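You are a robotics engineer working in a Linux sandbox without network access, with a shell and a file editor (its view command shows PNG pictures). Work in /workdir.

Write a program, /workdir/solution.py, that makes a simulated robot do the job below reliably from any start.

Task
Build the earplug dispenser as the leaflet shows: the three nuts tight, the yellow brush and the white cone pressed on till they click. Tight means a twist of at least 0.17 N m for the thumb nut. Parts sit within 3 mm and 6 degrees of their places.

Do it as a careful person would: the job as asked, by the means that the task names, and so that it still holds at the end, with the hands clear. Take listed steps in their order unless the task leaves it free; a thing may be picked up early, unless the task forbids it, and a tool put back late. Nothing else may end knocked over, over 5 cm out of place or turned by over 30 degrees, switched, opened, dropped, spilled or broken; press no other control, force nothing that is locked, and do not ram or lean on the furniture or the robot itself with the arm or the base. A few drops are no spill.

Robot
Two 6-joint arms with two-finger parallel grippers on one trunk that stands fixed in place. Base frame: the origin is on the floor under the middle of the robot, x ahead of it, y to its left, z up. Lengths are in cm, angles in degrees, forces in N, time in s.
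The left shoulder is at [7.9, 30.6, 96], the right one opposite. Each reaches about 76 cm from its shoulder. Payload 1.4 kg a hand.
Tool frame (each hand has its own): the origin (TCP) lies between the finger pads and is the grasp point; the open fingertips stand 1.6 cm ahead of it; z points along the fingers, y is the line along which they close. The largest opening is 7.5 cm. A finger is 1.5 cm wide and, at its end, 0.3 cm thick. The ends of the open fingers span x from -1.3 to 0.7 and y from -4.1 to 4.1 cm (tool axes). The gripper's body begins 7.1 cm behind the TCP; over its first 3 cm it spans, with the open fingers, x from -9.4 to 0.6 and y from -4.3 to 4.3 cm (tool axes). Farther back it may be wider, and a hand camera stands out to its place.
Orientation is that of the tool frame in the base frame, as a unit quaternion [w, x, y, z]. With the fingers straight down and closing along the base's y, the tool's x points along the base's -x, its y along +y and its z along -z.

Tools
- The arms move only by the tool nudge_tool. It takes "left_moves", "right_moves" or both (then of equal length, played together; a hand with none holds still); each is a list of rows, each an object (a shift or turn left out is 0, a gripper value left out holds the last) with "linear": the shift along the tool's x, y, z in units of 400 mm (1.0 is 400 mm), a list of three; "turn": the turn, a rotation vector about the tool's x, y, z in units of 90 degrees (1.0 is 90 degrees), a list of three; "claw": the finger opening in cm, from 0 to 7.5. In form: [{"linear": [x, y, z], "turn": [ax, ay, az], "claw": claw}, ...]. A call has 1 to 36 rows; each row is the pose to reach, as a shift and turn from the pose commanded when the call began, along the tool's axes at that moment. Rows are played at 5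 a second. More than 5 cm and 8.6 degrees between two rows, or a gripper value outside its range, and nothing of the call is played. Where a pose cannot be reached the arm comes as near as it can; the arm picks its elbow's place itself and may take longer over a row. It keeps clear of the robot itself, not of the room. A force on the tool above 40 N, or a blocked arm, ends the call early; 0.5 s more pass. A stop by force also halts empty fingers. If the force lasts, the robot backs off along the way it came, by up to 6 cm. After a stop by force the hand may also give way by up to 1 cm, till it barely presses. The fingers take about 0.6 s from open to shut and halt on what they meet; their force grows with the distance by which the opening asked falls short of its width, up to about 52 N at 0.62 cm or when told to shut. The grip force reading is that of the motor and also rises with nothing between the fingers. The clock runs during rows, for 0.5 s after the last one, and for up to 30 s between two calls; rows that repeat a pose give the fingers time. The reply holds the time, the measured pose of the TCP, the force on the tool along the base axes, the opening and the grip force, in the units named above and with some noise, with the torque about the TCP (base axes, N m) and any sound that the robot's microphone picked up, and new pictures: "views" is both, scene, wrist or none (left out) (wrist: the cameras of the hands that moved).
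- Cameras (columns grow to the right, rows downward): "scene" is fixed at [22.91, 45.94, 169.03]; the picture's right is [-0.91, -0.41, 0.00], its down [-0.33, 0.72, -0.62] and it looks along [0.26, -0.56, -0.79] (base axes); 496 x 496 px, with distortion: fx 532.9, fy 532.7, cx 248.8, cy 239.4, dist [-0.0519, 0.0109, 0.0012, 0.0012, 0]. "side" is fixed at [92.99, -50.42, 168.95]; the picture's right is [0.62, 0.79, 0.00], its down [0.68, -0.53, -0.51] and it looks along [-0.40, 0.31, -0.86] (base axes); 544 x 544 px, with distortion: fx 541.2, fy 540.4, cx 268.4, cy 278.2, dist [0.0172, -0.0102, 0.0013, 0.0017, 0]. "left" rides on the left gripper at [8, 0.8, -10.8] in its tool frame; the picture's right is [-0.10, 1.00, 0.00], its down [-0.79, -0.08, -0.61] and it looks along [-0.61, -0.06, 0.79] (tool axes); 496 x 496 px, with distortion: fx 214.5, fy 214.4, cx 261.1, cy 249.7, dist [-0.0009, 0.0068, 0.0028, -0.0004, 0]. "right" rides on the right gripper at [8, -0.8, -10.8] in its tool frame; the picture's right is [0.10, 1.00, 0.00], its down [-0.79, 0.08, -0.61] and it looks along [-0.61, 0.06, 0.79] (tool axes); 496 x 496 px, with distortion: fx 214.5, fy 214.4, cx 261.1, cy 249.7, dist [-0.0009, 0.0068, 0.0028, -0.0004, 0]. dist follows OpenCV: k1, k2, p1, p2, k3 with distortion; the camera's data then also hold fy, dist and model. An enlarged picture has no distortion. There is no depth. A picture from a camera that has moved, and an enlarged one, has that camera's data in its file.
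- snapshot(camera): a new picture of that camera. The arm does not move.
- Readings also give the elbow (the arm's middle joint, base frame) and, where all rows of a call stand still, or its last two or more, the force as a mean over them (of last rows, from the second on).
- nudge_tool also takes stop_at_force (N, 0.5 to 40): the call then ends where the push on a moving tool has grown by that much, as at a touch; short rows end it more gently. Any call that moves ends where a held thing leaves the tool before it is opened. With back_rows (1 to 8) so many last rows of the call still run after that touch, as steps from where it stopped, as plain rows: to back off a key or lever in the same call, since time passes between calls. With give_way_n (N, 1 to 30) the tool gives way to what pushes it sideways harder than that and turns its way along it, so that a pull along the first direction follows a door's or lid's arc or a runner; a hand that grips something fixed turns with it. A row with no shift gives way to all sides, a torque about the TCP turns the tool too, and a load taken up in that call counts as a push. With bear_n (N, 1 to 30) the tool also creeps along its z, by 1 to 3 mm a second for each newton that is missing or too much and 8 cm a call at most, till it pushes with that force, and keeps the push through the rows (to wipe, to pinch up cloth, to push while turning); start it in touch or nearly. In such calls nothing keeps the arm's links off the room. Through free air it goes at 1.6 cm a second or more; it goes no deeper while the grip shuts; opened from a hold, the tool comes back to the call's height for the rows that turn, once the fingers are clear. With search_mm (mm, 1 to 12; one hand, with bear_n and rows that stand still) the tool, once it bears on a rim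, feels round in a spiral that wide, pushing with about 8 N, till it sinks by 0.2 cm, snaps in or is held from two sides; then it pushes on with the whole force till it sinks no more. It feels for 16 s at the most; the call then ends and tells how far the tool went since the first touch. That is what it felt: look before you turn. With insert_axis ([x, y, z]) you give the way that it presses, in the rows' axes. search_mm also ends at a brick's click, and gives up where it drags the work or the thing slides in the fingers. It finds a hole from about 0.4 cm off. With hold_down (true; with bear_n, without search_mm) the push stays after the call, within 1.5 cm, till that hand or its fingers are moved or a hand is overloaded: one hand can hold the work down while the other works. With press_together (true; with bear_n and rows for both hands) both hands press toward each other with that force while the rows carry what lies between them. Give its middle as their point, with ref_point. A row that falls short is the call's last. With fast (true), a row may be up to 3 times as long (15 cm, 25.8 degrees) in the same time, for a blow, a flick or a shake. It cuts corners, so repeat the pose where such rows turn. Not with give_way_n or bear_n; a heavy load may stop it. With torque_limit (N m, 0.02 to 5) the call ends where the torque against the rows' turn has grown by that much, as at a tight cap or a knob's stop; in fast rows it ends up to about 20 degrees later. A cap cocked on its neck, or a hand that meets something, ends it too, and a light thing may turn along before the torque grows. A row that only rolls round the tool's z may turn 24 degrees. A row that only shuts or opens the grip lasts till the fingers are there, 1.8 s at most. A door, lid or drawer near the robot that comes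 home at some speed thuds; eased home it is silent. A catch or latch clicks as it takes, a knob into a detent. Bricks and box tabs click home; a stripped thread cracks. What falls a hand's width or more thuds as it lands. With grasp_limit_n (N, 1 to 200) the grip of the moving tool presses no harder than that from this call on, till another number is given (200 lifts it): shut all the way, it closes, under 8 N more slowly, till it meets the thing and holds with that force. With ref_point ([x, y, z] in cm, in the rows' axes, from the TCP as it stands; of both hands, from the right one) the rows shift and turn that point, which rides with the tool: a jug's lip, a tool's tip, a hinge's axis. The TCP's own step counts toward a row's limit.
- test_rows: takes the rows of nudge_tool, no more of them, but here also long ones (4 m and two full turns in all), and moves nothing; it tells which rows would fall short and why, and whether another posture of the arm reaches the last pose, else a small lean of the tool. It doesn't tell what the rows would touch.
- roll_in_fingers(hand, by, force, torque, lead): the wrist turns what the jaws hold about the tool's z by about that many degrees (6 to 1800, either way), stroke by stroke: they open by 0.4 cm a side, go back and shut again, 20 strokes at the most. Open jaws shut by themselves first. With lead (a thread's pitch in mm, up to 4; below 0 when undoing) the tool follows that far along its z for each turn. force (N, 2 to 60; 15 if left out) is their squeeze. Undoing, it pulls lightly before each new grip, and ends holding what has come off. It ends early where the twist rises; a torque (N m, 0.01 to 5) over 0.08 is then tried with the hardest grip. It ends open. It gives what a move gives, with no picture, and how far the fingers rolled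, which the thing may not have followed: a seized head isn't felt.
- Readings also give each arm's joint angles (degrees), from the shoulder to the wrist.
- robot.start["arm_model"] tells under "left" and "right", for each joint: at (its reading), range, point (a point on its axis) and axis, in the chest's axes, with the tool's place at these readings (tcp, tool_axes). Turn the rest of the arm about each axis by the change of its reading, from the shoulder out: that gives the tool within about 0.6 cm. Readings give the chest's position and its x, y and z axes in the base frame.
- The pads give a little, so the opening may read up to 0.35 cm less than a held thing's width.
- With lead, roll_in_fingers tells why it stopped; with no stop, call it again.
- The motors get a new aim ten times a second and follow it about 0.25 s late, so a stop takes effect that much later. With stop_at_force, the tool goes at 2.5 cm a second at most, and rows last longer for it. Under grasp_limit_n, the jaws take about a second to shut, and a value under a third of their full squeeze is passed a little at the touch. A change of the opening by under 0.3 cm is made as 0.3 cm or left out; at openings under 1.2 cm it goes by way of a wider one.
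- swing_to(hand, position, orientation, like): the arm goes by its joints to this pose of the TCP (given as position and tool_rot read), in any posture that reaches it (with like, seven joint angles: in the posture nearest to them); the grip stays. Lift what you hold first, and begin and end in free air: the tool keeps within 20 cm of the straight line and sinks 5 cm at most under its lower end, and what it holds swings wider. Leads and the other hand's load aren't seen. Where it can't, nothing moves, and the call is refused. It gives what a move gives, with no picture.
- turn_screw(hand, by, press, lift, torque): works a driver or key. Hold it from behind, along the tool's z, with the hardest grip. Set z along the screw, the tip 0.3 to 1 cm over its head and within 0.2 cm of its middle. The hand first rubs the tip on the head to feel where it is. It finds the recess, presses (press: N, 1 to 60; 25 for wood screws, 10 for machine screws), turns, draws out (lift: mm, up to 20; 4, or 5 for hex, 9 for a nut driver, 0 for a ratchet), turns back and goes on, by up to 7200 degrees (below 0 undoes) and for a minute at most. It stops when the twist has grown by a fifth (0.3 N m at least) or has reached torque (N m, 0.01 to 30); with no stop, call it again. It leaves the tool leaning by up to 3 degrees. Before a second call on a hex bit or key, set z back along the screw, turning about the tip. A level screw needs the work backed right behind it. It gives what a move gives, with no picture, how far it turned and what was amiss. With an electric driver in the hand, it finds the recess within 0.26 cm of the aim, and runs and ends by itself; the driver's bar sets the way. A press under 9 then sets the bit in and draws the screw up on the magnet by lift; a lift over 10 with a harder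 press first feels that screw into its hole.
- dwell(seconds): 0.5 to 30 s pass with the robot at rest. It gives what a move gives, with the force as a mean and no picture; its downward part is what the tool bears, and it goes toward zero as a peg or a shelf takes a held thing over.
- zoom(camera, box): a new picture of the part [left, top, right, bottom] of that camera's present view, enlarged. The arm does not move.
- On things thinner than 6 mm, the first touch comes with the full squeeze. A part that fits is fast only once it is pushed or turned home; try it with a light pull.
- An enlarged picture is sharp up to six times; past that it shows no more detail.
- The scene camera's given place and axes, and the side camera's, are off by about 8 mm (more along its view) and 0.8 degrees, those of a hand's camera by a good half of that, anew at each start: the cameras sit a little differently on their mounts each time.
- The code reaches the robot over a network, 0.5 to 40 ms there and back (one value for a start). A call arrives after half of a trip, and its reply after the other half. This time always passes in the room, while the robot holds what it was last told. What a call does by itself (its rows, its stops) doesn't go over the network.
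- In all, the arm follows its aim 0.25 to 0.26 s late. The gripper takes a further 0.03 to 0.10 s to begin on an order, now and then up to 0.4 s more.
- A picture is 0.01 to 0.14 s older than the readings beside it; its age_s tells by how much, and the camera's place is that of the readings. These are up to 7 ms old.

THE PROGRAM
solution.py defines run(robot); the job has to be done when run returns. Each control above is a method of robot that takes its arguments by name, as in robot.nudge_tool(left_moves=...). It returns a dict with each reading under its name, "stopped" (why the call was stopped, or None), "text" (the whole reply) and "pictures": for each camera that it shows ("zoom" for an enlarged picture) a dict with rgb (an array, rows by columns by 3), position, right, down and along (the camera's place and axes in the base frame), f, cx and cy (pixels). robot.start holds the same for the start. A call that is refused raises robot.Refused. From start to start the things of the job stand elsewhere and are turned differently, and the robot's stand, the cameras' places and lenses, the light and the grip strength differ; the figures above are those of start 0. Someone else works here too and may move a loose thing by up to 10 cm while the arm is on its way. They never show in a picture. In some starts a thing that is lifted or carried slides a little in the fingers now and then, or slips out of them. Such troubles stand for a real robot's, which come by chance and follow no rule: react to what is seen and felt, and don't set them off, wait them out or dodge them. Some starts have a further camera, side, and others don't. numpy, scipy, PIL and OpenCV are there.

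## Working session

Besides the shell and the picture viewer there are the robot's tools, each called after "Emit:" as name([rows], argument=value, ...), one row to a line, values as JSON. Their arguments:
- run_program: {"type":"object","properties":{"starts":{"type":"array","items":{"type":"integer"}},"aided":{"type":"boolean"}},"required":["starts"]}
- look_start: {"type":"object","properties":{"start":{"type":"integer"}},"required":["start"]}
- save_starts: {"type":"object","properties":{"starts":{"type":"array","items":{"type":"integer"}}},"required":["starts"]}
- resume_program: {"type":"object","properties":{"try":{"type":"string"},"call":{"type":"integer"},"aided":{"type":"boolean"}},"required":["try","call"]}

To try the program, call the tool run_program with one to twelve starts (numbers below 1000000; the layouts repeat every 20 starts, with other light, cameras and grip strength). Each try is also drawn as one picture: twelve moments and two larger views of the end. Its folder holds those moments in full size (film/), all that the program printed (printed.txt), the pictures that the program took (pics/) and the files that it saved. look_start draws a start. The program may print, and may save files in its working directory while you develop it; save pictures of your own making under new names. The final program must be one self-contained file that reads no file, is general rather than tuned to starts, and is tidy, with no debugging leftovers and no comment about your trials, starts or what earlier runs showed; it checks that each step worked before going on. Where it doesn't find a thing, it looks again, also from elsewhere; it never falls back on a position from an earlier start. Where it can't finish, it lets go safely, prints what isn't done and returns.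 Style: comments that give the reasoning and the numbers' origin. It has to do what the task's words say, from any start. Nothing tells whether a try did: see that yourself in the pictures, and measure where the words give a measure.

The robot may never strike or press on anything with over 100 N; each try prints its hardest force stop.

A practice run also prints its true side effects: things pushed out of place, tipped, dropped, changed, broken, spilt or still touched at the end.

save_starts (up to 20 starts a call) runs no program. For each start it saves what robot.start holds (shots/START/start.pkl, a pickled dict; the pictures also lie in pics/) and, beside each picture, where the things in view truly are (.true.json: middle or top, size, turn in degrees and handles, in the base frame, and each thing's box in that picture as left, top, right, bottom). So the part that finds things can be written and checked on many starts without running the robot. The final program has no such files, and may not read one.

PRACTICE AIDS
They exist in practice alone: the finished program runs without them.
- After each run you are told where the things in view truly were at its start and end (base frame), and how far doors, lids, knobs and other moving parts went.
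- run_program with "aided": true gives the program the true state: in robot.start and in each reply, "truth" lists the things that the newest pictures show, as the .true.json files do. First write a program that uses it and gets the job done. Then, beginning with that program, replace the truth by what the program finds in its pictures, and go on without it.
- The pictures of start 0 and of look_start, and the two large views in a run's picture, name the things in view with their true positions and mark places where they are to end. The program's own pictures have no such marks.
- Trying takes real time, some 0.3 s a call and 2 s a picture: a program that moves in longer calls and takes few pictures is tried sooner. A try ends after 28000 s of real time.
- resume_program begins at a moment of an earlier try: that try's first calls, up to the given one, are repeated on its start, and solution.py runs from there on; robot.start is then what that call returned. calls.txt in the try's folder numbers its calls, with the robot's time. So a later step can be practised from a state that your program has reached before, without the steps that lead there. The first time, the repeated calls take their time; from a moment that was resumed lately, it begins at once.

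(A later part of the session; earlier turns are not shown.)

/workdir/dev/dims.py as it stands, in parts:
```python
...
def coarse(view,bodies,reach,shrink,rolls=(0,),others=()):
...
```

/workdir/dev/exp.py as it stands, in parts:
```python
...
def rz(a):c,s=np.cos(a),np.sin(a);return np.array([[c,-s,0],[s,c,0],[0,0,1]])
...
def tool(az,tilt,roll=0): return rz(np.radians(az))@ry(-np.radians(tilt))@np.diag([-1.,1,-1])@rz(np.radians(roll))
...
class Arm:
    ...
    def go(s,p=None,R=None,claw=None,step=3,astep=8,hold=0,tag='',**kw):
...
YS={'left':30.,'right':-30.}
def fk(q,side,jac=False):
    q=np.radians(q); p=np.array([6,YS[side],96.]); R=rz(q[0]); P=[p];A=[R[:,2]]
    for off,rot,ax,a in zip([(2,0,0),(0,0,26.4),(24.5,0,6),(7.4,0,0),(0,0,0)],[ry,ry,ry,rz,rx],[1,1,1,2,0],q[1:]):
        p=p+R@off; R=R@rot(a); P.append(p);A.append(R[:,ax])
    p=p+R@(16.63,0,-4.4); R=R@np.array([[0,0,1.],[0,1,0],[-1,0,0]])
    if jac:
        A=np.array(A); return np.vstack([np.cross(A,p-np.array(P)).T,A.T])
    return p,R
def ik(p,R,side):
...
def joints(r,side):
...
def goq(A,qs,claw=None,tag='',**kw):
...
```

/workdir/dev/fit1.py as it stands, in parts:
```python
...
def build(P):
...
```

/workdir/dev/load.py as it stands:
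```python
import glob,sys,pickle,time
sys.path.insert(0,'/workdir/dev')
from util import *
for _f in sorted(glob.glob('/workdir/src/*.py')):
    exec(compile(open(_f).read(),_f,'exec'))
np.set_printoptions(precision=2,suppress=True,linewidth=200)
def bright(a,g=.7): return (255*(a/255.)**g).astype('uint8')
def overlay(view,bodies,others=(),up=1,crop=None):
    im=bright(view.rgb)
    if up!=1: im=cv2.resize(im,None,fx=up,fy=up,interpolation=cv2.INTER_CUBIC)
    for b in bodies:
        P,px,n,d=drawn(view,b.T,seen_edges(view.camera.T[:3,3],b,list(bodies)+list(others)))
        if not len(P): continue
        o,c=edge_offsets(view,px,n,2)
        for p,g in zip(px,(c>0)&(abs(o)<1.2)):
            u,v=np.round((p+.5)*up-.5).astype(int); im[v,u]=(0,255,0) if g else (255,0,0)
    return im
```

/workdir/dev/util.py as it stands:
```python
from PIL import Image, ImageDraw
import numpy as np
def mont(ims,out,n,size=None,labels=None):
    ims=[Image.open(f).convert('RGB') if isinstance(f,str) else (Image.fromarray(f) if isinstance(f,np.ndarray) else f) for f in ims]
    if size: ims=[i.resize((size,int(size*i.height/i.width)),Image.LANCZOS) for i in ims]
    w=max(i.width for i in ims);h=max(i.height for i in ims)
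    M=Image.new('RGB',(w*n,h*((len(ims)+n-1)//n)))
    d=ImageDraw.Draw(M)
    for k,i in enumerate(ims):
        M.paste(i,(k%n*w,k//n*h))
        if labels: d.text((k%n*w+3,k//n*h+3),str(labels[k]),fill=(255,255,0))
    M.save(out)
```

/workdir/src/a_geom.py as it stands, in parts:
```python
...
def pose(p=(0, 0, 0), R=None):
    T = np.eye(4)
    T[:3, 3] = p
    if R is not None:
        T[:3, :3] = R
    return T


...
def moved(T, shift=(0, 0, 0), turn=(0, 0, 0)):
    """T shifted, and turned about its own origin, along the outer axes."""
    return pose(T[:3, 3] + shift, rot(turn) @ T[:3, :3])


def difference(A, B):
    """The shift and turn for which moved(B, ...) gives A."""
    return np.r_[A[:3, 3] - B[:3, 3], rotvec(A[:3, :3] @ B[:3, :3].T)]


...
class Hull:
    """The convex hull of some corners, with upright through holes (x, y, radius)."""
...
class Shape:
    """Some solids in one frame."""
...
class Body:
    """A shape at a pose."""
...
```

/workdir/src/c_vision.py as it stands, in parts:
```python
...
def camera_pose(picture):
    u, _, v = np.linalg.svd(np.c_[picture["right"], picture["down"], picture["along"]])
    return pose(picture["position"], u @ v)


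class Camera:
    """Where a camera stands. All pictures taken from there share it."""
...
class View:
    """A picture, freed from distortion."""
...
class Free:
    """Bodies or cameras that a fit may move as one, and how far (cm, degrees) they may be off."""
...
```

Emit:
run_program(starts=[0,20,41,62], aided=true)

```text
start 0: the program ran to its end; ended at 169 s after 214 calls; force stops 0; side effects: none; picture: runs/007_start0/film.png
truly, at the start (base frame, cm): catch cup middle [46.5, 3.0, 76.4], turned -90.0 degrees; long sleeve middle [39.1, 12.1, 74.8], turned 90.0 degrees; long sleeve middle [41.6, 15.3, 77.3], turned -70.0 degrees; long sleeve middle [75.1, 17.4, 76.2], turned 20.0 degrees; axle plate middle [62.6, 7.0, 77.1], turned -90.0 degrees; glide ring middle [54.0, 20.5, 76.2], turned -90.0 degrees; dosing wheel middle [65.0, 20.0, 77.5], turned -90.0 degrees; short sleeve middle [40.7, -34.5, 75.5], turned -83.0 degrees; short sleeve middle [44.1, -27.0, 76.6], turned 16.0 degrees; short sleeve middle [50.5, -35.5, 76.6], turned -90.0 degrees; collar plate middle [62.6, -30.5, 76.0], turned -90.0 degrees; hopper tube middle [66.0, -52.2, 78.7], turned -2.0 degrees; hopper lid middle [55.0, -44.5, 76.6], turned -90.0 degrees; sign card middle [45.0, -6.5, 77.2], turned -90.0 degrees; thumb nut middle [40.5, -15.0, 75.0], turned 94.0 degrees; thumb nut middle [48.0, -18.2, 75.9], turned -78.0 degrees
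truly, at the end (base frame, cm): catch cup middle [46.5, 3.0, 76.4], turned -90.0 degrees; long sleeve middle [39.1, 12.1, 74.8], turned 90.0 degrees; long sleeve middle [41.6, 15.3, 77.3], turned -70.0 degrees; long sleeve middle [75.1, 17.4, 76.2], turned 20.0 degrees; axle plate middle [62.6, 7.0, 77.1], turned -90.0 degrees; glide ring middle [54.0, 20.5, 76.2], turned -90.0 degrees; dosing wheel middle [65.0, 20.0, 77.5], turned -90.0 degrees; short sleeve middle [40.7, -34.5, 75.5], turned -83.0 degrees; short sleeve middle [44.1, -27.0, 76.6], turned 16.0 degrees; short sleeve middle [50.5, -35.5, 76.6], turned -90.0 degrees; collar plate middle [62.6, -30.5, 76.0], turned -90.0 degrees; hopper tube middle [66.0, -52.2, 78.7], turned -2.0 degrees; hopper lid middle [55.0, -44.5, 76.6], turned -90.0 degrees; sign card middle [45.0, -6.5, 77.2], turned -90.0 degrees; thumb nut middle [40.5, -15.0, 75.0], turned 94.0 degrees; thumb nut middle [48.0, -18.2, 75.9], turned -78.0 degrees
solution.py:53: RuntimeWarning: invalid value encountered in arccos
  a=np.arctan2(v,u)+np.arccos((L1**2+D**2-L2**2)/(2*L1*D))
solution.py:54: RuntimeWarning: invalid value encountered in arccos
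  b=np.arctan2(v,u)-np.arccos((L2**2+D**2-L1**2)/(2*L2*D))
real 285.9569528102875

start 20: the program ran to its end; ended at 166 s after 214 calls; force stops 0; side effects: none; picture: runs/007_start20/film.png
truly, at the start (base frame, cm): catch cup middle [46.5, 3.0, 76.4], turned -90.0 degrees; long sleeve middle [39.1, 12.1, 74.8], turned 90.0 degrees; long sleeve middle [41.6, 15.3, 77.3], turned -70.0 degrees; long sleeve middle [75.1, 17.4, 76.2], turned 20.0 degrees; axle plate middle [62.6, 7.0, 77.1], turned -90.0 degrees; glide ring middle [54.0, 20.5, 76.2], turned -90.0 degrees; dosing wheel middle [65.0, 20.0, 77.5], turned -90.0 degrees; short sleeve middle [40.7, -34.5, 75.5], turned -83.0 degrees; short sleeve middle [44.1, -27.0, 76.6], turned 16.0 degrees; short sleeve middle [50.5, -35.5, 76.6], turned -90.0 degrees; collar plate middle [62.6, -30.5, 76.0], turned -90.0 degrees; hopper tube middle [66.0, -52.2, 78.7], turned -2.0 degrees; hopper lid middle [55.0, -44.5, 76.6], turned -90.0 degrees; sign card middle [45.0, -6.5, 77.2], turned -90.0 degrees; thumb nut middle [40.5, -15.0, 75.0], turned 94.0 degrees; thumb nut middle [48.0, -18.2, 75.9], turned -78.0 degrees
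truly, at the end (base frame, cm): catch cup middle [46.5, 3.0, 76.4], turned -90.0 degrees; long sleeve middle [39.1, 12.1, 74.8], turned 90.0 degrees; long sleeve middle [41.6, 15.3, 77.3], turned -70.0 degrees; long sleeve middle [75.1, 17.4, 76.2], turned 20.0 degrees; axle plate middle [62.6, 7.0, 77.1], turned -90.0 degrees; glide ring middle [54.0, 20.5, 76.2], turned -90.0 degrees; dosing wheel middle [65.0, 20.0, 77.5], turned -90.0 degrees; short sleeve middle [40.7, -34.5, 75.5], turned -83.0 degrees; short sleeve middle [44.1, -27.0, 76.6], turned 16.0 degrees; short sleeve middle [50.5, -35.5, 76.6], turned -90.0 degrees; collar plate middle [62.6, -30.5, 76.0], turned -90.0 degrees; hopper tube middle [66.0, -52.2, 78.7], turned -2.0 degrees; hopper lid middle [55.0, -44.5, 76.6], turned -90.0 degrees; sign card middle [45.0, -6.5, 77.2], turned -90.0 degrees; thumb nut middle [40.5, -15.0, 75.0], turned 94.0 degrees; thumb nut middle [48.0, -18.2, 75.9], turned -78.0 degrees
solution.py:53: RuntimeWarning: invalid value encountered in arccos
  a=np.arctan2(v,u)+np.arccos((L1**2+D**2-L2**2)/(2*L1*D))
solution.py:54: RuntimeWarning: invalid value encountered in arccos
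  b=np.arctan2(v,u)-np.arccos((L2**2+D**2-L1**2)/(2*L2*D))
real 279.3764953613281

start 41: the program ran to its end; ended at 161 s after 214 calls; force stops 0; side effects: none; picture: runs/007_start41/film.png
truly, at the start (base frame, cm): catch cup middle [46.5, 3.0, 76.4], turned -90.0 degrees; long sleeve middle [39.2, 23.7, 74.8], turned 87.0 degrees; long sleeve middle [41.8, 12.6, 77.3], turned 132.0 degrees; long sleeve middle [46.8, 25.0, 77.3], turned 133.0 degrees; axle plate middle [62.6, 7.0, 77.1], turned -90.0 degrees; glide ring middle [54.0, 20.5, 76.2], turned -90.0 degrees; dosing wheel middle [65.0, 20.0, 77.5], turned -90.0 degrees; short sleeve middle [50.5, -25.5, 76.6], turned -90.0 degrees; short sleeve middle [53.5, -35.2, 76.6], turned -178.0 degrees; short sleeve middle [50.5, -35.5, 76.6], turned -90.0 degrees; collar plate middle [62.6, -30.5, 76.0], turned -90.0 degrees; hopper tube middle [70.4, -46.0, 79.1], turned 104.0 degrees; hopper lid middle [54.4, -48.0, 76.6], turned 28.0 degrees; sign card middle [45.0, -6.5, 77.2], turned -90.0 degrees; thumb nut middle [74.7, -26.3, 74.8], turned 179.0 degrees; thumb nut middle [47.8, -21.3, 75.9], turned 115.0 degrees
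truly, at the end (base frame, cm): catch cup middle [46.5, 3.0, 76.4], turned -90.0 degrees; long sleeve middle [39.2, 23.7, 74.8], turned 87.0 degrees; long sleeve middle [41.8, 12.6, 77.3], turned 132.0 degrees; long sleeve middle [46.8, 25.0, 77.3], turned 133.0 degrees; axle plate middle [62.6, 7.0, 77.1], turned -90.0 degrees; glide ring middle [54.0, 20.5, 76.2], turned -90.0 degrees; dosing wheel middle [65.0, 20.0, 77.5], turned -90.0 degrees; short sleeve middle [50.5, -25.5, 76.6], turned -90.0 degrees; short sleeve middle [53.5, -35.2, 76.6], turned -178.0 degrees; short sleeve middle [50.5, -35.5, 76.6], turned -90.0 degrees; collar plate middle [62.6, -30.5, 76.0], turned -90.0 degrees; hopper tube middle [70.4, -46.0, 79.1], turned 104.0 degrees; hopper lid middle [54.4, -48.0, 76.6], turned 28.0 degrees; sign card middle [45.0, -6.5, 77.2], turned -90.0 degrees; thumb nut middle [74.7, -26.3, 74.8], turned 179.0 degrees; thumb nut middle [47.8, -21.3, 75.9], turned 115.0 degrees
solution.py:53: RuntimeWarning: invalid value encountered in arccos
  a=np.arctan2(v,u)+np.arccos((L1**2+D**2-L2**2)/(2*L1*D))
solution.py:54: RuntimeWarning: invalid value encountered in arccos
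  b=np.arctan2(v,u)-np.arccos((L2**2+D**2-L1**2)/(2*L2*D))
real 281.1844172477722

start 62: the program ran to its end; ended at 170 s after 214 calls; force stops 0; side effects: none; picture: runs/007_start62/film.png
truly, at the start (base frame, cm): catch cup middle [46.5, 3.0, 76.4], turned -90.0 degrees; long sleeve middle [39.6, 15.8, 76.2], turned 37.0 degrees; long sleeve middle [72.6, 25.1, 76.2], turned -119.0 degrees; long sleeve middle [48.1, -12.5, 77.3], turned -51.0 degrees; axle plate middle [62.6, 7.0, 77.1], turned -90.0 degrees; glide ring middle [54.0, 20.5, 76.2], turned -90.0 degrees; dosing wheel middle [65.0, 20.0, 77.5], turned -90.0 degrees; short sleeve middle [39.2, -18.5, 74.8], turned 86.0 degrees; short sleeve middle [48.7, -32.6, 76.6], turned 6.0 degrees; short sleeve middle [50.5, -35.5, 76.6], turned -90.0 degrees; collar plate middle [62.6, -30.5, 76.0], turned -90.0 degrees; hopper tube middle [75.6, -41.4, 78.0], turned -30.0 degrees; hopper lid middle [50.4, -53.3, 76.1], turned -144.0 degrees; sign card middle [45.0, -6.5, 77.2], turned -90.0 degrees; thumb nut middle [47.8, -23.8, 75.9], turned -176.0 degrees; thumb nut middle [74.5, -26.3, 74.8], turned 156.0 degrees
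truly, at the end (base frame, cm): catch cup middle [46.5, 3.0, 76.4], turned -90.0 degrees; long sleeve middle [39.6, 15.8, 76.2], turned 37.0 degrees; long sleeve middle [72.6, 25.1, 76.2], turned -119.0 degrees; long sleeve middle [48.1, -12.5, 77.3], turned -51.0 degrees; axle plate middle [62.6, 7.0, 77.1], turned -90.0 degrees; glide ring middle [54.0, 20.5, 76.2], turned -90.0 degrees; dosing wheel middle [65.0, 20.0, 77.5], turned -90.0 degrees; short sleeve middle [39.2, -18.5, 74.8], turned 86.0 degrees; short sleeve middle [48.7, -32.6, 76.6], turned 6.0 degrees; short sleeve middle [50.5, -35.5, 76.6], turned -90.0 degrees; collar plate middle [62.6, -30.5, 76.0], turned -90.0 degrees; hopper tube middle [75.6, -41.4, 78.0], turned -30.0 degrees; hopper lid middle [50.4, -53.3, 76.1], turned -144.0 degrees; sign card middle [45.0, -6.5, 77.2], turned -90.0 degrees; thumb nut middle [47.8, -23.8, 75.9], turned -176.0 degrees; thumb nut middle [74.5, -26.3, 74.8], turned 156.0 degrees
solution.py:53: RuntimeWarning: invalid value encountered in arccos
  a=np.arctan2(v,u)+np.arccos((L1**2+D**2-L2**2)/(2*L1*D))
solution.py:54: RuntimeWarning: invalid value encountered in arccos
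  b=np.arctan2(v,u)-np.arccos((L2**2+D**2-L1**2)/(2*L2*D))
real 292.28699684143066
```

```bash
cd /workdir/dev; df -h /workdir | tail -1; du -sh ../runs
python3 - <<'EOF'
from load import *
D,Z=pickle.load(open('/workdir/runs/007_start20/cal.pkl','rb'))
H=[d for d in D if d['kind']=='hand']
mont([bright(H[i][c][k]['rgb'],.45) for i,c,k in[(0,'z',0),(1,'z',0),(0,'scene',0),(2,'scene',0),(2,'side',0),(3,'scene',0),(2,'scene',1),(2,'side',1),(3,'scene',1),(3,'side',1),(4,'scene',1),(4,'side',0)]],'/tmp/a.png',4,size=400)
EOF
```

```text
/dev/vda        252G  2.7G   79G   4% /
1.2G	../runs
```

View /tmp/a.png

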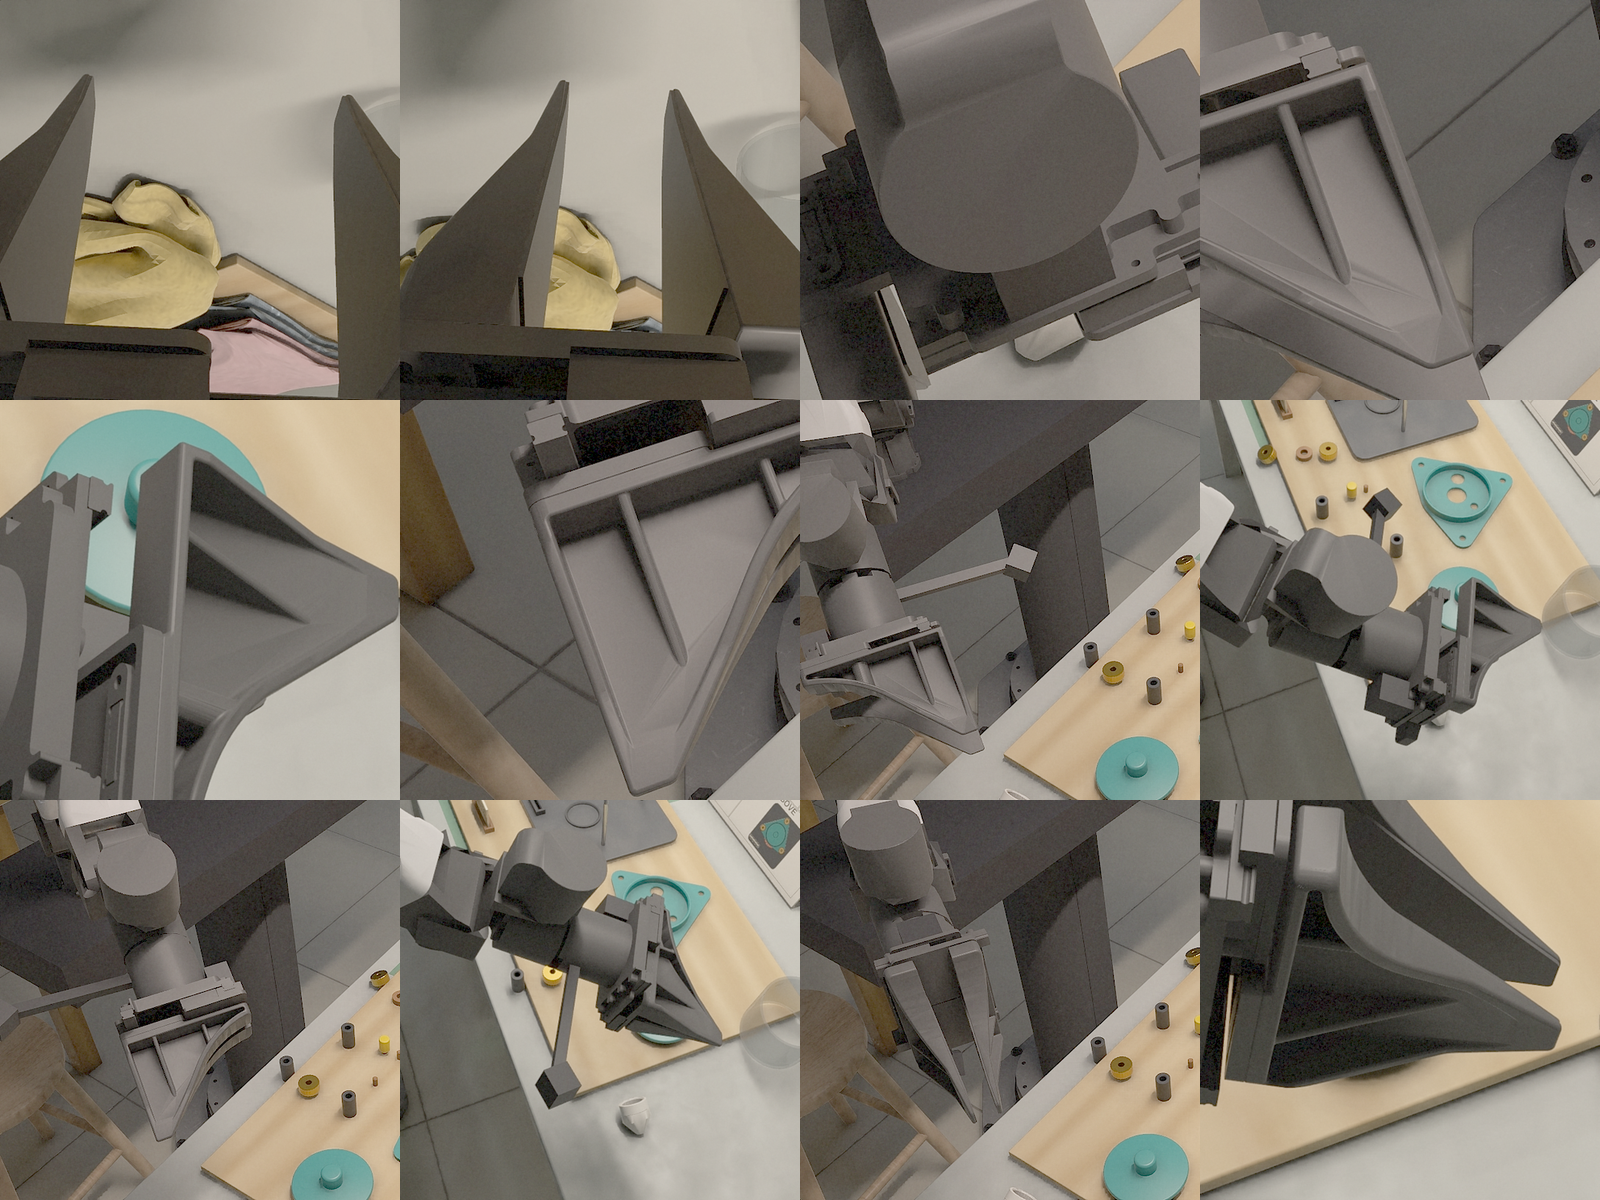

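```bash
cd /workdir/dev; cat > cal1.py <<'EOF'
from fit1 import build
from dims import *
import exp
from scipy.optimize import least_squares
P,C=pickle.load(open('/workdir/dev/fit1.pkl','rb')); P.update(sw=.65,siw=.25,sh=1.8,sil=2.9,ci=2.15,co=2.4,ch=1.1,ahh=3.9,ac=.13); B=build(P)
hand=Shape(box((-9,1),(-4.5,4.5),(-20,-6)),Hull([(x,y,-6) for x in(-7,1) for y in(-3,3)]+[(0.5,y,1.8) for y in(-.4,.4)]))
def chain(q,side):
    q=np.radians(q); p=np.array([6,exp.YS[side],96.]); R=exp.rz(q[0]); Pp=[p];A=[R[:,2]]
    for off,r,ax,a in zip([(2,0,0),(0,0,26.4),(24.5,0,6),(7.4,0,0),(0,0,0)],[exp.ry]*3+[exp.rz,exp.rx],[1,1,1,2,0],q[1:]):
        p=p+R@off; R=R@r(a); Pp.append(p);A.append(R[:,ax])
    return np.array(Pp),np.array(A)
def grav(q,side):
    Pp,A=chain(q,side); ms=[(1,1.5,(Pp[1]+Pp[2])/2),(2,1.0,(Pp[2]+Pp[3])/2),(3,.85,Pp[4]),(5,.7,Pp[4]+8*A[5])]
    return np.array([sum(m*np.cross(c-Pp[j],-UP)@A[j]*.0981 for k,m,c in ms if k>=j) for j in range(6)])
def pred(th,d):
    q=d['q']+th[:6]+th[12:18]*d['g']+th[18:24]*d['s']
    T=pose(*exp.fk(q,d['side'])); S=pose((6,exp.YS[d['side']],92))
    return moved(S,th[24:27],th[27:30])@inv(S)@T@moved(d['M'],th[6:9],th[9:12])
def solve(data,sig):
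    f=lambda x:np.r_[np.concatenate([d['L']@difference(d['T'],pred(x*sig,d)) for d in data]),x]
    s=least_squares(f,np.zeros(30),loss='soft_l1',f_scale=2,max_nfev=8); return s.x*sig
def sigs(flex,lash,base): return np.r_[[2]*6,[.4]*3,[.5]*3,[flex]*6,[lash]*6,[base]*6]+1e-9
if __name__=='__main__':
  for s in sys.argv[1:]:
    D,Z=pickle.load(open(f'/workdir/runs/007_start{s}/cal.pkl','rb')); out={}
    for side in('right','left'):
        data=[];th=np.zeros(30)
        for d in D:
            if d['side']!=side or d['kind']=='hand': continue
            r=d['r'];p=r['pictures'][side]; q=exp.joints(r,side); T=pose(*exp.fk(q,side))
            e=dict(side=side,q=q,g=grav(q,side),s=np.clip((d['cmd']-q)/[.55,1.8,1.3,1.5,.85,.8],-1,1),M=inv(T)@camera_pose(p),kind=d['kind'])
            cam=Camera('w',pred(th,e)); v=View(p,cam); H=[Body('h',hand,cam.T@inv(e['M']))]
            F=Free(cam,1,4); 
            if len(data)<6: coarse(v,B,30,2,range(-6,7,2),H)
            H[0].T=cam.T@inv(e['M']); F.members.append(H[0])
            fit([v],B,[F],H,reaches=(10,8,6,4,3,2)); t=fit([View(z,cam) for z in d['z']],B,[F],H,reaches=(4,3,2,2))
            n=sum(x[1] for x in t.values()); ok=sum(x[0]*x[1] for x in t.values())/max(n,1)
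            if ok>.65 and n>300:
                e['T']=cam.T; e['L']=np.linalg.cholesky(np.linalg.inv(4*F.spread+np.diag([.02]*3+[.05]*3)**2)).T; data.append(e)
                if len(data) in(1,2,4,6,10): th=solve(data,sigs(.05,0,0))
        out[side]=data
        for cfg in[(0,0,0),(.3,0,0),(.3,.3,0),(.3,.3,.5)]:
            th=solve(data,sigs(*cfg)); res=np.array([difference(d['T'],pred(th,d)) for d in data])
            print(s,side,len(data),cfg,'rms',np.sqrt(np.median(res**2,0))*1.48)
            if cfg[1]: print('   ',*th.reshape(5,6)[:4+(cfg[2]>0)])
    pickle.dump(out,open(f'/workdir/dev/cal_{s}.pkl','wb'))
EOF
export OMP_NUM_THREADS=1; (python3 cal1.py 0 41 > /tmp/o1 &  python3 cal1.py 20 62 >/tmp/o2; wait); cat /tmp/o1 /tmp/o2
```

```text
0 right 18 (0, 0, 0) rms [0.26 0.36 0.26 0.2  0.72 0.19]
0 right 18 (0.3, 0, 0) rms [0.11 0.23 0.08 0.37 0.11 0.18]
0 right 18 (0.3, 0.3, 0) rms [0.08 0.12 0.11 0.41 0.15 0.15]
    [-0.01  0.6  -0.98  1.7  -0.97 -0.55] [ 1.17  0.43 -0.01  0.06 -0.4  -0.21] [ 0.    0.    0.03  0.07  0.01 -0.  ] [-0.34 -0.07 -0.01 -0.08 -0.23 -0.02]
0 right 18 (0.3, 0.3, 0.5) rms [0.12 0.11 0.09 0.5  0.86 0.16]
    [ 0.32  0.12  0.69  0.12 -1.17 -0.3 ] [ 0.85  0.17 -0.08  0.07 -0.29 -0.09] [-0.   -0.06  0.14  0.    0.01  0.  ] [-0.22 -0.03  0.01 -0.01 -0.12  0.02] [ 0.19  0.04 -0.14 -0.28 -0.29  0.02]
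0 left 22 (0, 0, 0) rms [0.09 0.12 0.1  0.26 0.09 0.29]
0 left 22 (0.3, 0, 0) rms [0.1  0.12 0.1  0.25 0.07 0.28]
0 left 22 (0.3, 0.3, 0) rms [0.07 0.04 0.05 0.16 0.06 0.13]
    [-1.27 -0.13 -0.23 -0.02  3.06  2.9 ] [-0.22 -0.02 -0.02 -0.02 -0.05  0.18] [-0.    0.04  0.    0.04  0.01 -0.  ] [-0.23 -0.11 -0.01 -0.07 -0.18 -0.11]
0 left 22 (0.3, 0.3, 0.5) rms [0.04 0.05 0.05 0.17 0.1  0.12]
    [-1.04 -0.04 -0.12 -0.06  2.73  2.91] [-0.15  0.02 -0.03 -0.1  -0.06  0.17] [-0.    0.03  0.01  0.02  0.01 -0.  ] [-0.18 -0.09  0.   -0.04 -0.11 -0.1 ] [ 0.05 -0.13  0.04  0.2  -0.12 -0.07]
41 right 20 (0, 0, 0) rms [0.18 0.27 0.22 0.31 0.11 0.2 ]
41 right 20 (0.3, 0, 0) rms [0.16 0.23 0.17 0.52 0.27 0.2 ]
41 right 20 (0.3, 0.3, 0) rms [0.13 0.22 0.19 0.38 0.32 0.16]
    [ 0.25  1.05 -0.83  3.09 -1.83  0.11] [ 0.04  0.55 -0.13  0.02  0.17 -0.18] [ 0.   -0.03 -0.02  0.14 -0.   -0.  ] [-0.12 -0.11  0.03 -0.1  -0.1  -0.  ]
41 right 20 (0.3, 0.3, 0.5) rms [0.11 0.19 0.15 0.39 0.48 0.16]
    [ 0.21  0.28  0.03  2.21 -1.65  0.16] [ 0.25  0.35 -0.19 -0.05  0.05 -0.11] [ 0.   -0.    0.09  0.1   0.    0.  ] [-0.12 -0.18 -0.02 -0.06 -0.1  -0.03] [ 0.47  0.2   0.28 -0.2  -0.17  0.01]
41 left 22 (0, 0, 0) rms [0.05 0.15 0.08 0.18 0.11 0.16]
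41 left 22 (0.3, 0, 0) rms [0.05 0.15 0.08 0.12 0.12 0.17]
41 left 22 (0.3, 0.3, 0) rms [0.05 0.04 0.04 0.1  0.07 0.11]
    [ 0.41 -0.76  1.09  0.15 -0.57 -1.71] [-0.58 -0.09  0.29  0.64 -0.04 -0.07] [ 0.    0.06 -0.14  0.26  0.28  0.  ] [-0.24 -0.13 -0.07 -0.06 -0.12 -0.12]
41 left 22 (0.3, 0.3, 0.5) rms [0.04 0.05 0.02 0.06 0.1  0.07]
    [ 0.05 -0.76  0.2   0.44 -0.54 -2.16] [-0.73 -0.15  0.35  0.78 -0.06 -0.1 ] [0.   0.06 0.06 0.07 0.02 0.  ] [-0.25 -0.13 -0.04 -0.07 -0.14 -0.13] [ 0.14  0.35 -0.15  0.17 -0.44  0.  ]
20 right 21 (0, 0, 0) rms [0.07 0.28 0.16 0.38 0.11 0.26]
20 right 21 (0.3, 0, 0) rms [0.06 0.24 0.11 0.39 0.12 0.27]
20 right 21 (0.3, 0.3, 0) rms [0.06 0.09 0.06 0.26 0.09 0.05]
    [-0.45  0.32 -2.02  1.73 -0.65 -0.44] [ 0.01 -0.01  0.48  0.15  0.27 -0.17] [ 0.    0.03  0.17  0.56 -0.4   0.  ] [-0.43 -0.13  0.02 -0.05 -0.16 -0.09]
20 right 21 (0.3, 0.3, 0.5) rms [0.06 0.05 0.06 0.09 0.38 0.09]
    [-0.08  0.12  0.29  1.3  -0.7  -0.16] [ 0.07 -0.15  0.08  0.    0.28  0.04] [-0.    0.02  0.08  0.08 -0.01 -0.  ] [-0.38 -0.13 -0.06 -0.07 -0.16 -0.09] [ 0.75  0.02  0.08 -0.26 -0.47 -0.  ]
20 left 22 (0, 0, 0) rms [0.08 0.13 0.08 0.26 0.11 0.29]
20 left 22 (0.3, 0, 0) rms [0.08 0.14 0.1  0.23 0.11 0.29]
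20 left 22 (0.3, 0.3, 0) rms [0.05 0.04 0.06 0.15 0.11 0.1 ]
    [-1.24 -0.61  0.22 -0.1   3.03  2.73] [-0.95 -0.17  0.35 -0.82  0.17  0.19] [-0.    0.06 -0.05  0.14  0.08  0.  ] [-0.22 -0.11 -0.02 -0.08 -0.19 -0.11]
20 left 22 (0.3, 0.3, 0.5) rms [0.03 0.08 0.03 0.09 0.06 0.06]
    [-0.56 -0.56  0.17 -0.19  2.46  3.1 ] [-1.06 -0.03  0.38 -0.79  0.19  0.18] [ 0.    0.06  0.05 -0.    0.02  0.  ] [-0.25 -0.12 -0.05 -0.07 -0.18 -0.12] [-0.19 -0.61 -0.05  0.11 -0.49 -0.04]
62 right 21 (0, 0, 0) rms [0.04 0.13 0.06 0.24 0.1  0.19]
62 right 21 (0.3, 0, 0) rms [0.04 0.12 0.07 0.27 0.08 0.21]
62 right 21 (0.3, 0.3, 0) rms [0.05 0.08 0.08 0.26 0.09 0.09]
    [-0.34 -0.89 -0.71  0.07  0.26 -0.28] [ 0.47  0.1  -1.05 -0.26 -0.49 -0.06] [-0.    0.1   0.1   0.13  0.04 -0.  ] [-0.25 -0.21 -0.06 -0.06 -0.23 -0.09]
62 right 21 (0.3, 0.3, 0.5) rms [0.04 0.11 0.03 0.09 0.07 0.1 ]
    [-0.15 -0.49 -0.3  -0.16  0.31 -0.02] [ 0.48  0.05 -0.92 -0.26 -0.46 -0.03] [ 0.    0.07  0.15  0.12  0.05 -0.  ] [-0.24 -0.15 -0.06 -0.05 -0.2  -0.11] [ 0.21 -0.16  0.08 -0.15 -0.53 -0.01]
62 left 22 (0, 0, 0) rms [0.26 0.21 0.23 0.31 0.36 0.28]
62 left 22 (0.3, 0, 0) rms [0.45 0.22 0.3  0.34 1.17 0.27]
62 left 22 (0.3, 0.3, 0) rms [0.44 0.18 0.34 0.28 1.29 0.23]
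    [ 0.84  0.37 -0.13  0.88 -0.81 -0.67] [-0.2   0.02 -0.01  0.03  0.07 -0.05] [ 0.    0.03 -0.02  0.02  0.   -0.  ] [-0.06 -0.04  0.01 -0.   -0.03 -0.02]
62 left 22 (0.3, 0.3, 0.5) rms [0.31 0.19 0.23 0.29 0.82 0.22]
    [ 0.73  0.36 -0.03  1.04 -0.86 -0.75] [-0.2   0.03 -0.02  0.02  0.07 -0.06] [ 0.    0.02 -0.    0.02  0.   -0.  ] [-0.07 -0.05  0.01  0.   -0.03 -0.02] [ 0.21  0.01  0.12 -0.05  0.05  0.05]
```

```bash
cd /workdir; cat dev/exp.py > solution.py; cat >> solution.py <<'EOF'
def run(robot):
    import sys; sys.stdout=open('log.txt','w')
    t=time.time(); side='right'
    A=Arm(robot,side); D=[]; db=np.array([.55,1.8,1.0,1.3,.85,.8])
    def rec(kind,r):
        D.append(dict(kind=kind,side=side,r=r,cmd=ik(A.cp,A.cR,side),z=[robot.zoom(camera=side,box=[110,10,400,300])['pictures']['zoom']]))
    rec('first',A.go((56,-12,92),tool(20,30),hold=3,claw=0,views='wrist'))
    for mask in([1,0,0,0,0,0],[0,0,0,0,1,1],[0,1,1,1,0,0]):
        for a in(3,.7,0,-.7,0,.7,-1.3,-1.3,-1.3,-1.3,-3,-.7,0,.7,0):
            q=joints(A.r,side)+a*db*mask; c=ik(A.cp,A.cR,side)
            rec('%s %.1f'%(mask,a),goq(A,[c+(q-c)/3,c+(q-c)*2/3,q,q,q]))
    A.go((49.5,-12.5,79),tool(22,30),hold=3)
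    for z in(78,77,76.5,76,75.5,75): rec('down',A.go((49.5,-12.5,z),hold=3))
    q=joints(A.r,side); J=fk(q,side,True); kp=np.array([80,80,80,10,10,10.])
    for F in(2,4,8,12,16,20,24,16,8,4,0):
        c=ik(A.cp,A.cR,side); n=q+np.degrees(J[:3].T@(0,0,-F/100)/kp)
        rec('F%d'%F,goq(A,[c+(n-c)*k/4 for k in(1,2,3,4,4,4,4,4)]))
    A.go((49.5,-12.5,82),tool(22,30),hold=3)
    r=A.go((49.5,-12.5,72),step=.5,stop_at_force=4); print(r['text'])
    for i in range(2):
        r=robot.nudge_tool(right_moves=[{}]*4); print(r['right_position'],r['right_mean force'])
    r=robot.nudge_tool(right_moves=[{}]*15,bear_n=15,insert_axis=list(A.R.T@(0,0,-1))); print(r['text'])
    r=robot.nudge_tool(right_moves=[dict(linear=[0,0,-.05]),dict(linear=[0,0,-.1]),dict(linear=[0,0,-.2])])
    x,y,z,w=Ro.from_matrix(tool(22,30)).as_quat()
    r=robot.swing_to(hand='right',position=[50,-12,88],orientation=[w,x,y,z]); print(r['text'])
    A.cp,A.cR=np.array([50,-12,88.]),tool(22,30); q=ik(A.cp,A.cR,side); print(q-joints(r,side))
    for s in(1,-1,1,-1):
        r=goq(A,[q+s*.5,q+s*1.5,q+s*2.5,q+s*2.5,q+s*2.5],fast=True);print(q+s*2.5-joints(r,side))
    pickle.dump(D,open('cal.pkl','wb'))
    sys.stdout=sys.__stdout__
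    print('real',time.time()-t)
EOF
```

```text
(no output)
```

Emit:
run_program(starts=[20], aided=true)

```text
start 20: the program ran to its end; ended at 128 s after 138 calls; force stops 0; side effects: none; picture: runs/008_start20/film.png
truly, at the start (base frame, cm): catch cup middle [46.5, 3.0, 76.4], turned -90.0 degrees; long sleeve middle [39.1, 12.1, 74.8], turned 90.0 degrees; long sleeve middle [41.6, 15.3, 77.3], turned -70.0 degrees; long sleeve middle [75.1, 17.4, 76.2], turned 20.0 degrees; axle plate middle [62.6, 7.0, 77.1], turned -90.0 degrees; glide ring middle [54.0, 20.5, 76.2], turned -90.0 degrees; dosing wheel middle [65.0, 20.0, 77.5], turned -90.0 degrees; short sleeve middle [40.7, -34.5, 75.5], turned -83.0 degrees; short sleeve middle [44.1, -27.0, 76.6], turned 16.0 degrees; short sleeve middle [50.5, -35.5, 76.6], turned -90.0 degrees; collar plate middle [62.6, -30.5, 76.0], turned -90.0 degrees; hopper tube middle [66.0, -52.2, 78.7], turned -2.0 degrees; hopper lid middle [55.0, -44.5, 76.6], turned -90.0 degrees; sign card middle [45.0, -6.5, 77.2], turned -90.0 degrees; thumb nut middle [40.5, -15.0, 75.0], turned 94.0 degrees; thumb nut middle [48.0, -18.2, 75.9], turned -78.0 degrees
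truly, at the end (base frame, cm): catch cup middle [46.5, 3.0, 76.4], turned -90.0 degrees; long sleeve middle [39.1, 12.1, 74.8], turned 90.0 degrees; long sleeve middle [41.6, 15.3, 77.3], turned -70.0 degrees; long sleeve middle [75.1, 17.4, 76.2], turned 20.0 degrees; axle plate middle [62.6, 7.0, 77.1], turned -90.0 degrees; glide ring middle [54.0, 20.5, 76.2], turned -90.0 degrees; dosing wheel middle [65.0, 20.0, 77.5], turned -90.0 degrees; short sleeve middle [40.7, -34.5, 75.5], turned -83.0 degrees; short sleeve middle [44.1, -27.0, 76.6], turned 16.0 degrees; short sleeve middle [50.5, -35.5, 76.6], turned -90.0 degrees; collar plate middle [62.6, -30.5, 76.0], turned -90.0 degrees; hopper tube middle [66.0, -52.2, 78.7], turned -2.0 degrees; hopper lid middle [55.0, -44.5, 76.6], turned -90.0 degrees; sign card middle [45.0, -6.5, 77.2], turned -90.0 degrees; thumb nut middle [40.5, -15.1, 75.0], turned 95.0 degrees; thumb nut middle [48.0, -18.2, 75.9], turned -78.0 degrees
real 199.06670880317688
```

```bash
cd /workdir/dev; grep -v -E '^(left|chest|right_(elbow|grip)|right joints)' ../runs/008_start20/log.txt; cat > cal2.py <<'EOF'
from cal1 import *
D=pickle.load(open('/workdir/runs/008_start20/cal.pkl','rb')); side='right'
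data=pickle.load(open('cal_20.pkl','rb'))['right']; th=solve(data,sigs(.3,.3,.5)); th[18:24]=0
corr=np.eye(4);qp=None
for d in D:
    r=d['r'];p=d['z'][0]; q=exp.joints(r,side); T=pose(*exp.fk(q,side))
    e=dict(side=side,q=q,g=grav(q,side),s=0,M=inv(T)@camera_pose(p)); T0=pred(th,e)
    cam=Camera('w',T0@corr); v=View(p,cam); H=[Body('h',hand,cam.T@inv(e['M']))]
    coarse(v,B,12,1,(-.5,0,.5),H); F=Free(cam,.5,1); t=fit([v],B,[F],H,reaches=(6,4,3,2,2,2)); corr=inv(T0)@cam.T
    J=exp.fk(q,side,True); J[:3]=np.radians(J[:3]); df=difference(cam.T@inv(T0)@T,T)
    n=sum(x[1] for x in t.values()); ok=sum(x[0]*x[1] for x in t.values())/max(n,1)
    if qp is None: qp=q
    k=d['kind']; h=np.linalg.solve(J,df)
    if k[0]=='[':
        m=np.array(eval(k[:18]))>0; print(k[18:],'%.2f'%ok,'lag',(d['cmd']-q)[m],'dq',(q-qp)[m],'hidden',h[m])
    else: print(k,'%.2f'%ok,'lag',(d['cmd']-q)[1:4],'hid',h[1:4],'p',T[:3,3],'dp',df[:3],r['right_mean force'],r['right_wrist_torque'])
    qp=q
EOF
python3 cal2.py
```

```text
 t3.2 cmd [ 56. -12.  92.] err [-0.91 -0.42  0.29] [ 0.6  1.6 -0.7] F [-5.3, -1.3, -0.2] w 0.0 
 t76.2 cmd [ 49.5 -12.5  79. ] err [ 0.04 -0.5  -0.26] [-1.1  0.9 -0. ] F [1.7, 1.0, -0.3] w 0.0 
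 t77.5 cmd [ 49.5 -12.5  78. ] err [ 0.39 -0.36  0.67] [-0.5 -0.3  0. ] F [1.9, 0.5, 0.3] w 0.0 
 t78.9 cmd [ 49.5 -12.5  77. ] err [ 0.75 -0.19  1.47] [-0.2 -1.1  0.1] F [1.1, 0.4, 2.9] w 0.0 
 t80.3 cmd [ 49.5 -12.5  76.5] err [ 0.72 -0.2   1.32] [-0.2 -1.1  0.1] F [0.0, 0.1, 2.2] w 0.0 
 t81.6 cmd [ 49.5 -12.5  76. ] err [ 0.75 -0.17  1.59] [-0.2 -1.1  0.1] F [-1.1, 0.1, 4.6] w 0.0 
 t83.0 cmd [ 49.5 -12.5  75.5] err [ 0.75 -0.16  2.04] [-0.2 -1.1  0.1] F [-2.7, -1.6, 7.6] w 0.0 
 t84.4 cmd [ 49.5 -12.5  75. ] err [ 0.74 -0.17  2.5 ] [-0.2 -1.1  0.1] F [-3.4, -2.5, 10.1] w 0.0 
 t109.7 cmd [ 49.5 -12.5  82. ] err [-0.35 -0.63 -1.55] [-1.1  0.9  0.1] F [-1.0, -0.5, -2.5] w 0.0 
 t113.1 cmd [ 49.5 -12.5  72. ] err [ 0.62 -0.25  5.6 ] [-0.3 -1.1 -0.1] F [-1.5, 0.1, 3.5] w 0.0 stopped in row 14 (right hand): the force on the tool changed by as much as was asked; the commanded pose now lies on the row's line, as far along as the tool got
clock: 113.1
right_position: [50.12, -12.75, 77.6]
right_tool_rot: [0.263, -0.185, 0.946, 0.045]
right_ft_force: [-1.5, 0.1, 3.5]
right_wrist_torque: [0.01, -0.06, 0.0]
right_joint angles: [21.5, 40.3, 0.0, 101.9, 6.9, 90.4, -0.8]
stopped in row 14 (right hand): the force on the tool changed by as much as was asked; the commanded pose now lies on the row's line, as far along as the tool got
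[50.12, -12.75, 77.6] [-1.48, -0.84, 2.42]
[50.12, -12.75, 77.61] [-1.15, -0.56, 1.84]
clock: 119.3
right_position: [50.14, -12.73, 77.32]
right_tool_rot: [0.262, -0.185, 0.946, 0.045]
right_ft_force: [-9.2, -3.2, 18.3]
right_mean force: [-6.27, -2.57, 12.5]
right_wrist_torque: [-0.09, 0.09, 0.04]
right_joint angles: [21.6, 40.7, 0.0, 102.0, 6.5, 90.4, -0.7]
clock: 121.4
right_position: [51.33, -12.0, 88.7]
right_tool_rot: [0.287, -0.184, 0.939, 0.052]
right_ft_force: [-3.1, -1.3, -1.5]
right_wrist_torque: [0.01, -0.11, -0.01]
right_joint angles: [21.8, 29.6, 0.0, 92.3, 24.2, 90.3, -0.5]
[ 0.48  0.73 -0.93  4.1   0.14  0.72]
[0.43 1.49 0.57 1.4  0.92 0.64]
[-0.42 -1.89 -1.02 -1.41 -0.94 -0.56]
[0.43 1.55 0.43 1.2  0.96 0.82]
[-0.41 -2.   -0.81 -1.37 -0.84 -0.76]
first 0.84 lag [ 1.35 -1.23 -1.43] hid [-0.43  0.67 -0.5 ] p [ 55.1  -12.42  92.29] dp [-0.07  0.07  0.06] [-5.21, -1.79, -1.04] [0.04, 0.08, -0.03]
 3.0 0.82 lag [0.55] dq [1.1] hidden [0.11]
 0.7 0.83 lag [0.38] dq [0.] hidden [0.12]
 0.0 0.82 lag [0.08] dq [-0.08] hidden [0.21]
 -0.7 0.83 lag [-0.14] dq [-0.25] hidden [0.44]
 0.0 0.82 lag [-0.04] dq [0.04] hidden [0.39]
 0.7 0.82 lag [0.14] dq [0.24] hidden [0.17]
 -1.3 0.82 lag [-0.37] dq [-0.35] hidden [0.49]
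 -1.3 0.82 lag [-0.47] dq [-0.25] hidden [0.47]
 -1.3 0.84 lag [-0.53] dq [-0.18] hidden [0.51]
 -1.3 0.85 lag [-0.48] dq [-0.23] hidden [0.5]
 -3.0 0.76 lag [-0.51] dq [-1.14] hidden [0.55]
 -0.7 0.11 lag [-0.38] dq [-0.01] hidden [1.84]
 0.0 0.00 lag [-0.06] dq [0.06] hidden [11.79]
 0.7 0.00 lag [0.16] dq [0.23] hidden [12.23]
 0.0 0.00 lag [0.04] dq [-0.04] hidden [12.71]
 3.0 0.00 lag [1.03 0.97] dq [1.52 1.43] hidden [-1.91  6.58]
 0.7 0.00 lag [0.59 0.55] dq [0.01 0.01] hidden [-0.68  5.52]
 0.0 0.00 lag [0.03 0.1 ] dq [-0.03 -0.1 ] hidden [0.55 4.45]
 -0.7 0.00 lag [-0.48 -0.54] dq [-0.11 -0.02] hidden [1.78 3.38]
 0.0 0.00 lag [-0.11 -0.01] dq [0.11 0.01] hidden [3.05 2.27]
 0.7 0.00 lag [0.58 0.47] dq [0.02 0.09] hidden [4.34 1.11]
 -1.3 0.00 lag [-0.7  -0.54] dq [-0.4 -0.5] hidden [ 5.77 -0.18]
 -1.3 0.00 lag [-0.78 -0.62] dq [-0.32 -0.42] hidden [ 7.21 -1.49]
 -1.3 0.00 lag [-0.82 -0.56] dq [-0.28 -0.48] hidden [ 8.68 -2.81]
 -1.3 0.00 lag [-0.9  -0.52] dq [-0.21 -0.52] hidden [10.3  -4.32]
 -3.0 0.00 lag [-0.65 -0.88] dq [-1.9  -1.52] hidden [12.35 -6.4 ]
 -0.7 0.00 lag [-0.6  -0.56] dq [0. 0.] hidden [13.83 -7.79]
 0.0 0.00 lag [-0.1  -0.07] dq [0.1  0.07] hidden [15.3  -9.19]
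 0.7 0.00 lag [0.57 0.53] dq [0.03 0.03] hidden [ 16.76 -10.61]
 0.0 0.00 lag [0.04 0.02] dq [-0.04 -0.02] hidden [ 18.33 -12.14]
 3.0 0.00 lag [1.21 0.76 1.3 ] dq [4.19 2.24 2.6 ] hidden [ -32.52  151.82 -143.15]
 0.7 0.00 lag [1.18 0.74 0.7 ] dq [ 0.08 -0.04  0.21] hidden [ -34.25  156.74 -147.95]
 0.0 0.00 lag [ 0.13 -0.03  0.  ] dq [-0.13  0.03 -0.  ] hidden [ -36.07  160.91 -152.01]
 -0.7 0.00 lag [-1.19 -0.63 -0.94] dq [-0.07 -0.07  0.03] hidden [ -37.68  164.66 -155.8 ]
 0.0 0.00 lag [-0.06  0.    0.01] dq [ 0.06 -0.   -0.01] hidden [  3953.22  10925.41 -14820.21]
 0.7 0.00 lag [1.13 0.65 0.92] dq [ 0.13  0.05 -0.01] hidden [  4057.18  11027.39 -15019.86]
 -1.3 0.00 lag [-2.04 -1.22 -1.28] dq [-0.3  -0.08 -0.41] hidden [  4176.85  10730.99 -14840.1 ]
 -1.3 0.00 lag [-2.04 -0.78 -1.28] dq [-0.3  -0.52 -0.41] hidden [  4367.57  10380.46 -14687.68]
 -1.3 0.00 lag [-2.25 -1.25 -1.43] dq [-0.09 -0.05 -0.26] hidden [  4460.32  10189.58 -14595.72]
 -1.3 0.00 lag [-2.18 -0.86 -1.36] dq [-0.16 -0.44 -0.33] hidden [  4591.16   9861.47 -14385.76]
 -3.0 0.00 lag [-1.85 -0.99 -1.38] dq [-3.55 -2.01 -2.52] hidden [  5573.     7657.67 -13182.89]
 -0.7 0.00 lag [-1.27 -0.53 -0.83] dq [ 0.01 -0.17 -0.08] hidden [  5568.14   7462.03 -12984.93]
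 0.0 0.00 lag [-0.1   0.05  0.  ] dq [ 0.1  -0.05 -0.  ] hidden [  5503.24   7445.51 -12909.11]Traceback (most recent call last):
  File "/workdir/dev/cal2.py", line 9, in <module>
    coarse(v,B,12,1,(-.5,0,.5),H); F=Free(cam,.5,1); t=fit([v],B,[F],H,reaches=(6,4,3,2,2,2)); corr=inv(T0)@cam.T
                                                       ~~~^^^^^^^^^^^^^^^^^^^^^^^^^^^^^^^^^^^
  File "/workdir/src/c_vision.py", line 182, in fit
    pull[6 * k:6 * k + 6] = free.stiffness @ difference(free.start, free.T)
                                             ~~~~~~~~~~^^^^^^^^^^^^^^^^^^^^
  File "/workdir/src/a_geom.py", line 47, in difference
    return np.r_[A[:3, 3] - B[:3, 3], rotvec(A[:3, :3] @ B[:3, :3].T)]
                                      ~~~~~~^^^^^^^^^^^^^^^^^^^^^^^^^
  File "/workdir/src/a_geom.py", line 21, in rotvec
    return Rotation.from_matrix(R).as_rotvec(degrees=True)
           ~~~~~~~~~~~~~~~~~~~~^^^
  File "scipy/spatial/transform/_rotation.pyx", line 1143, in scipy.spatial.transform._rotation.Rotation.from_matrix
ValueError: Non-positive determinant (left-handed or null coordinate frame) in rotation matrix 0: [[  120116.    -594049.82   280919.83]
 [ -594049.82  2937953.2  -1389326.76]
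 [  280919.83 -1389326.76   656997.82]].
```

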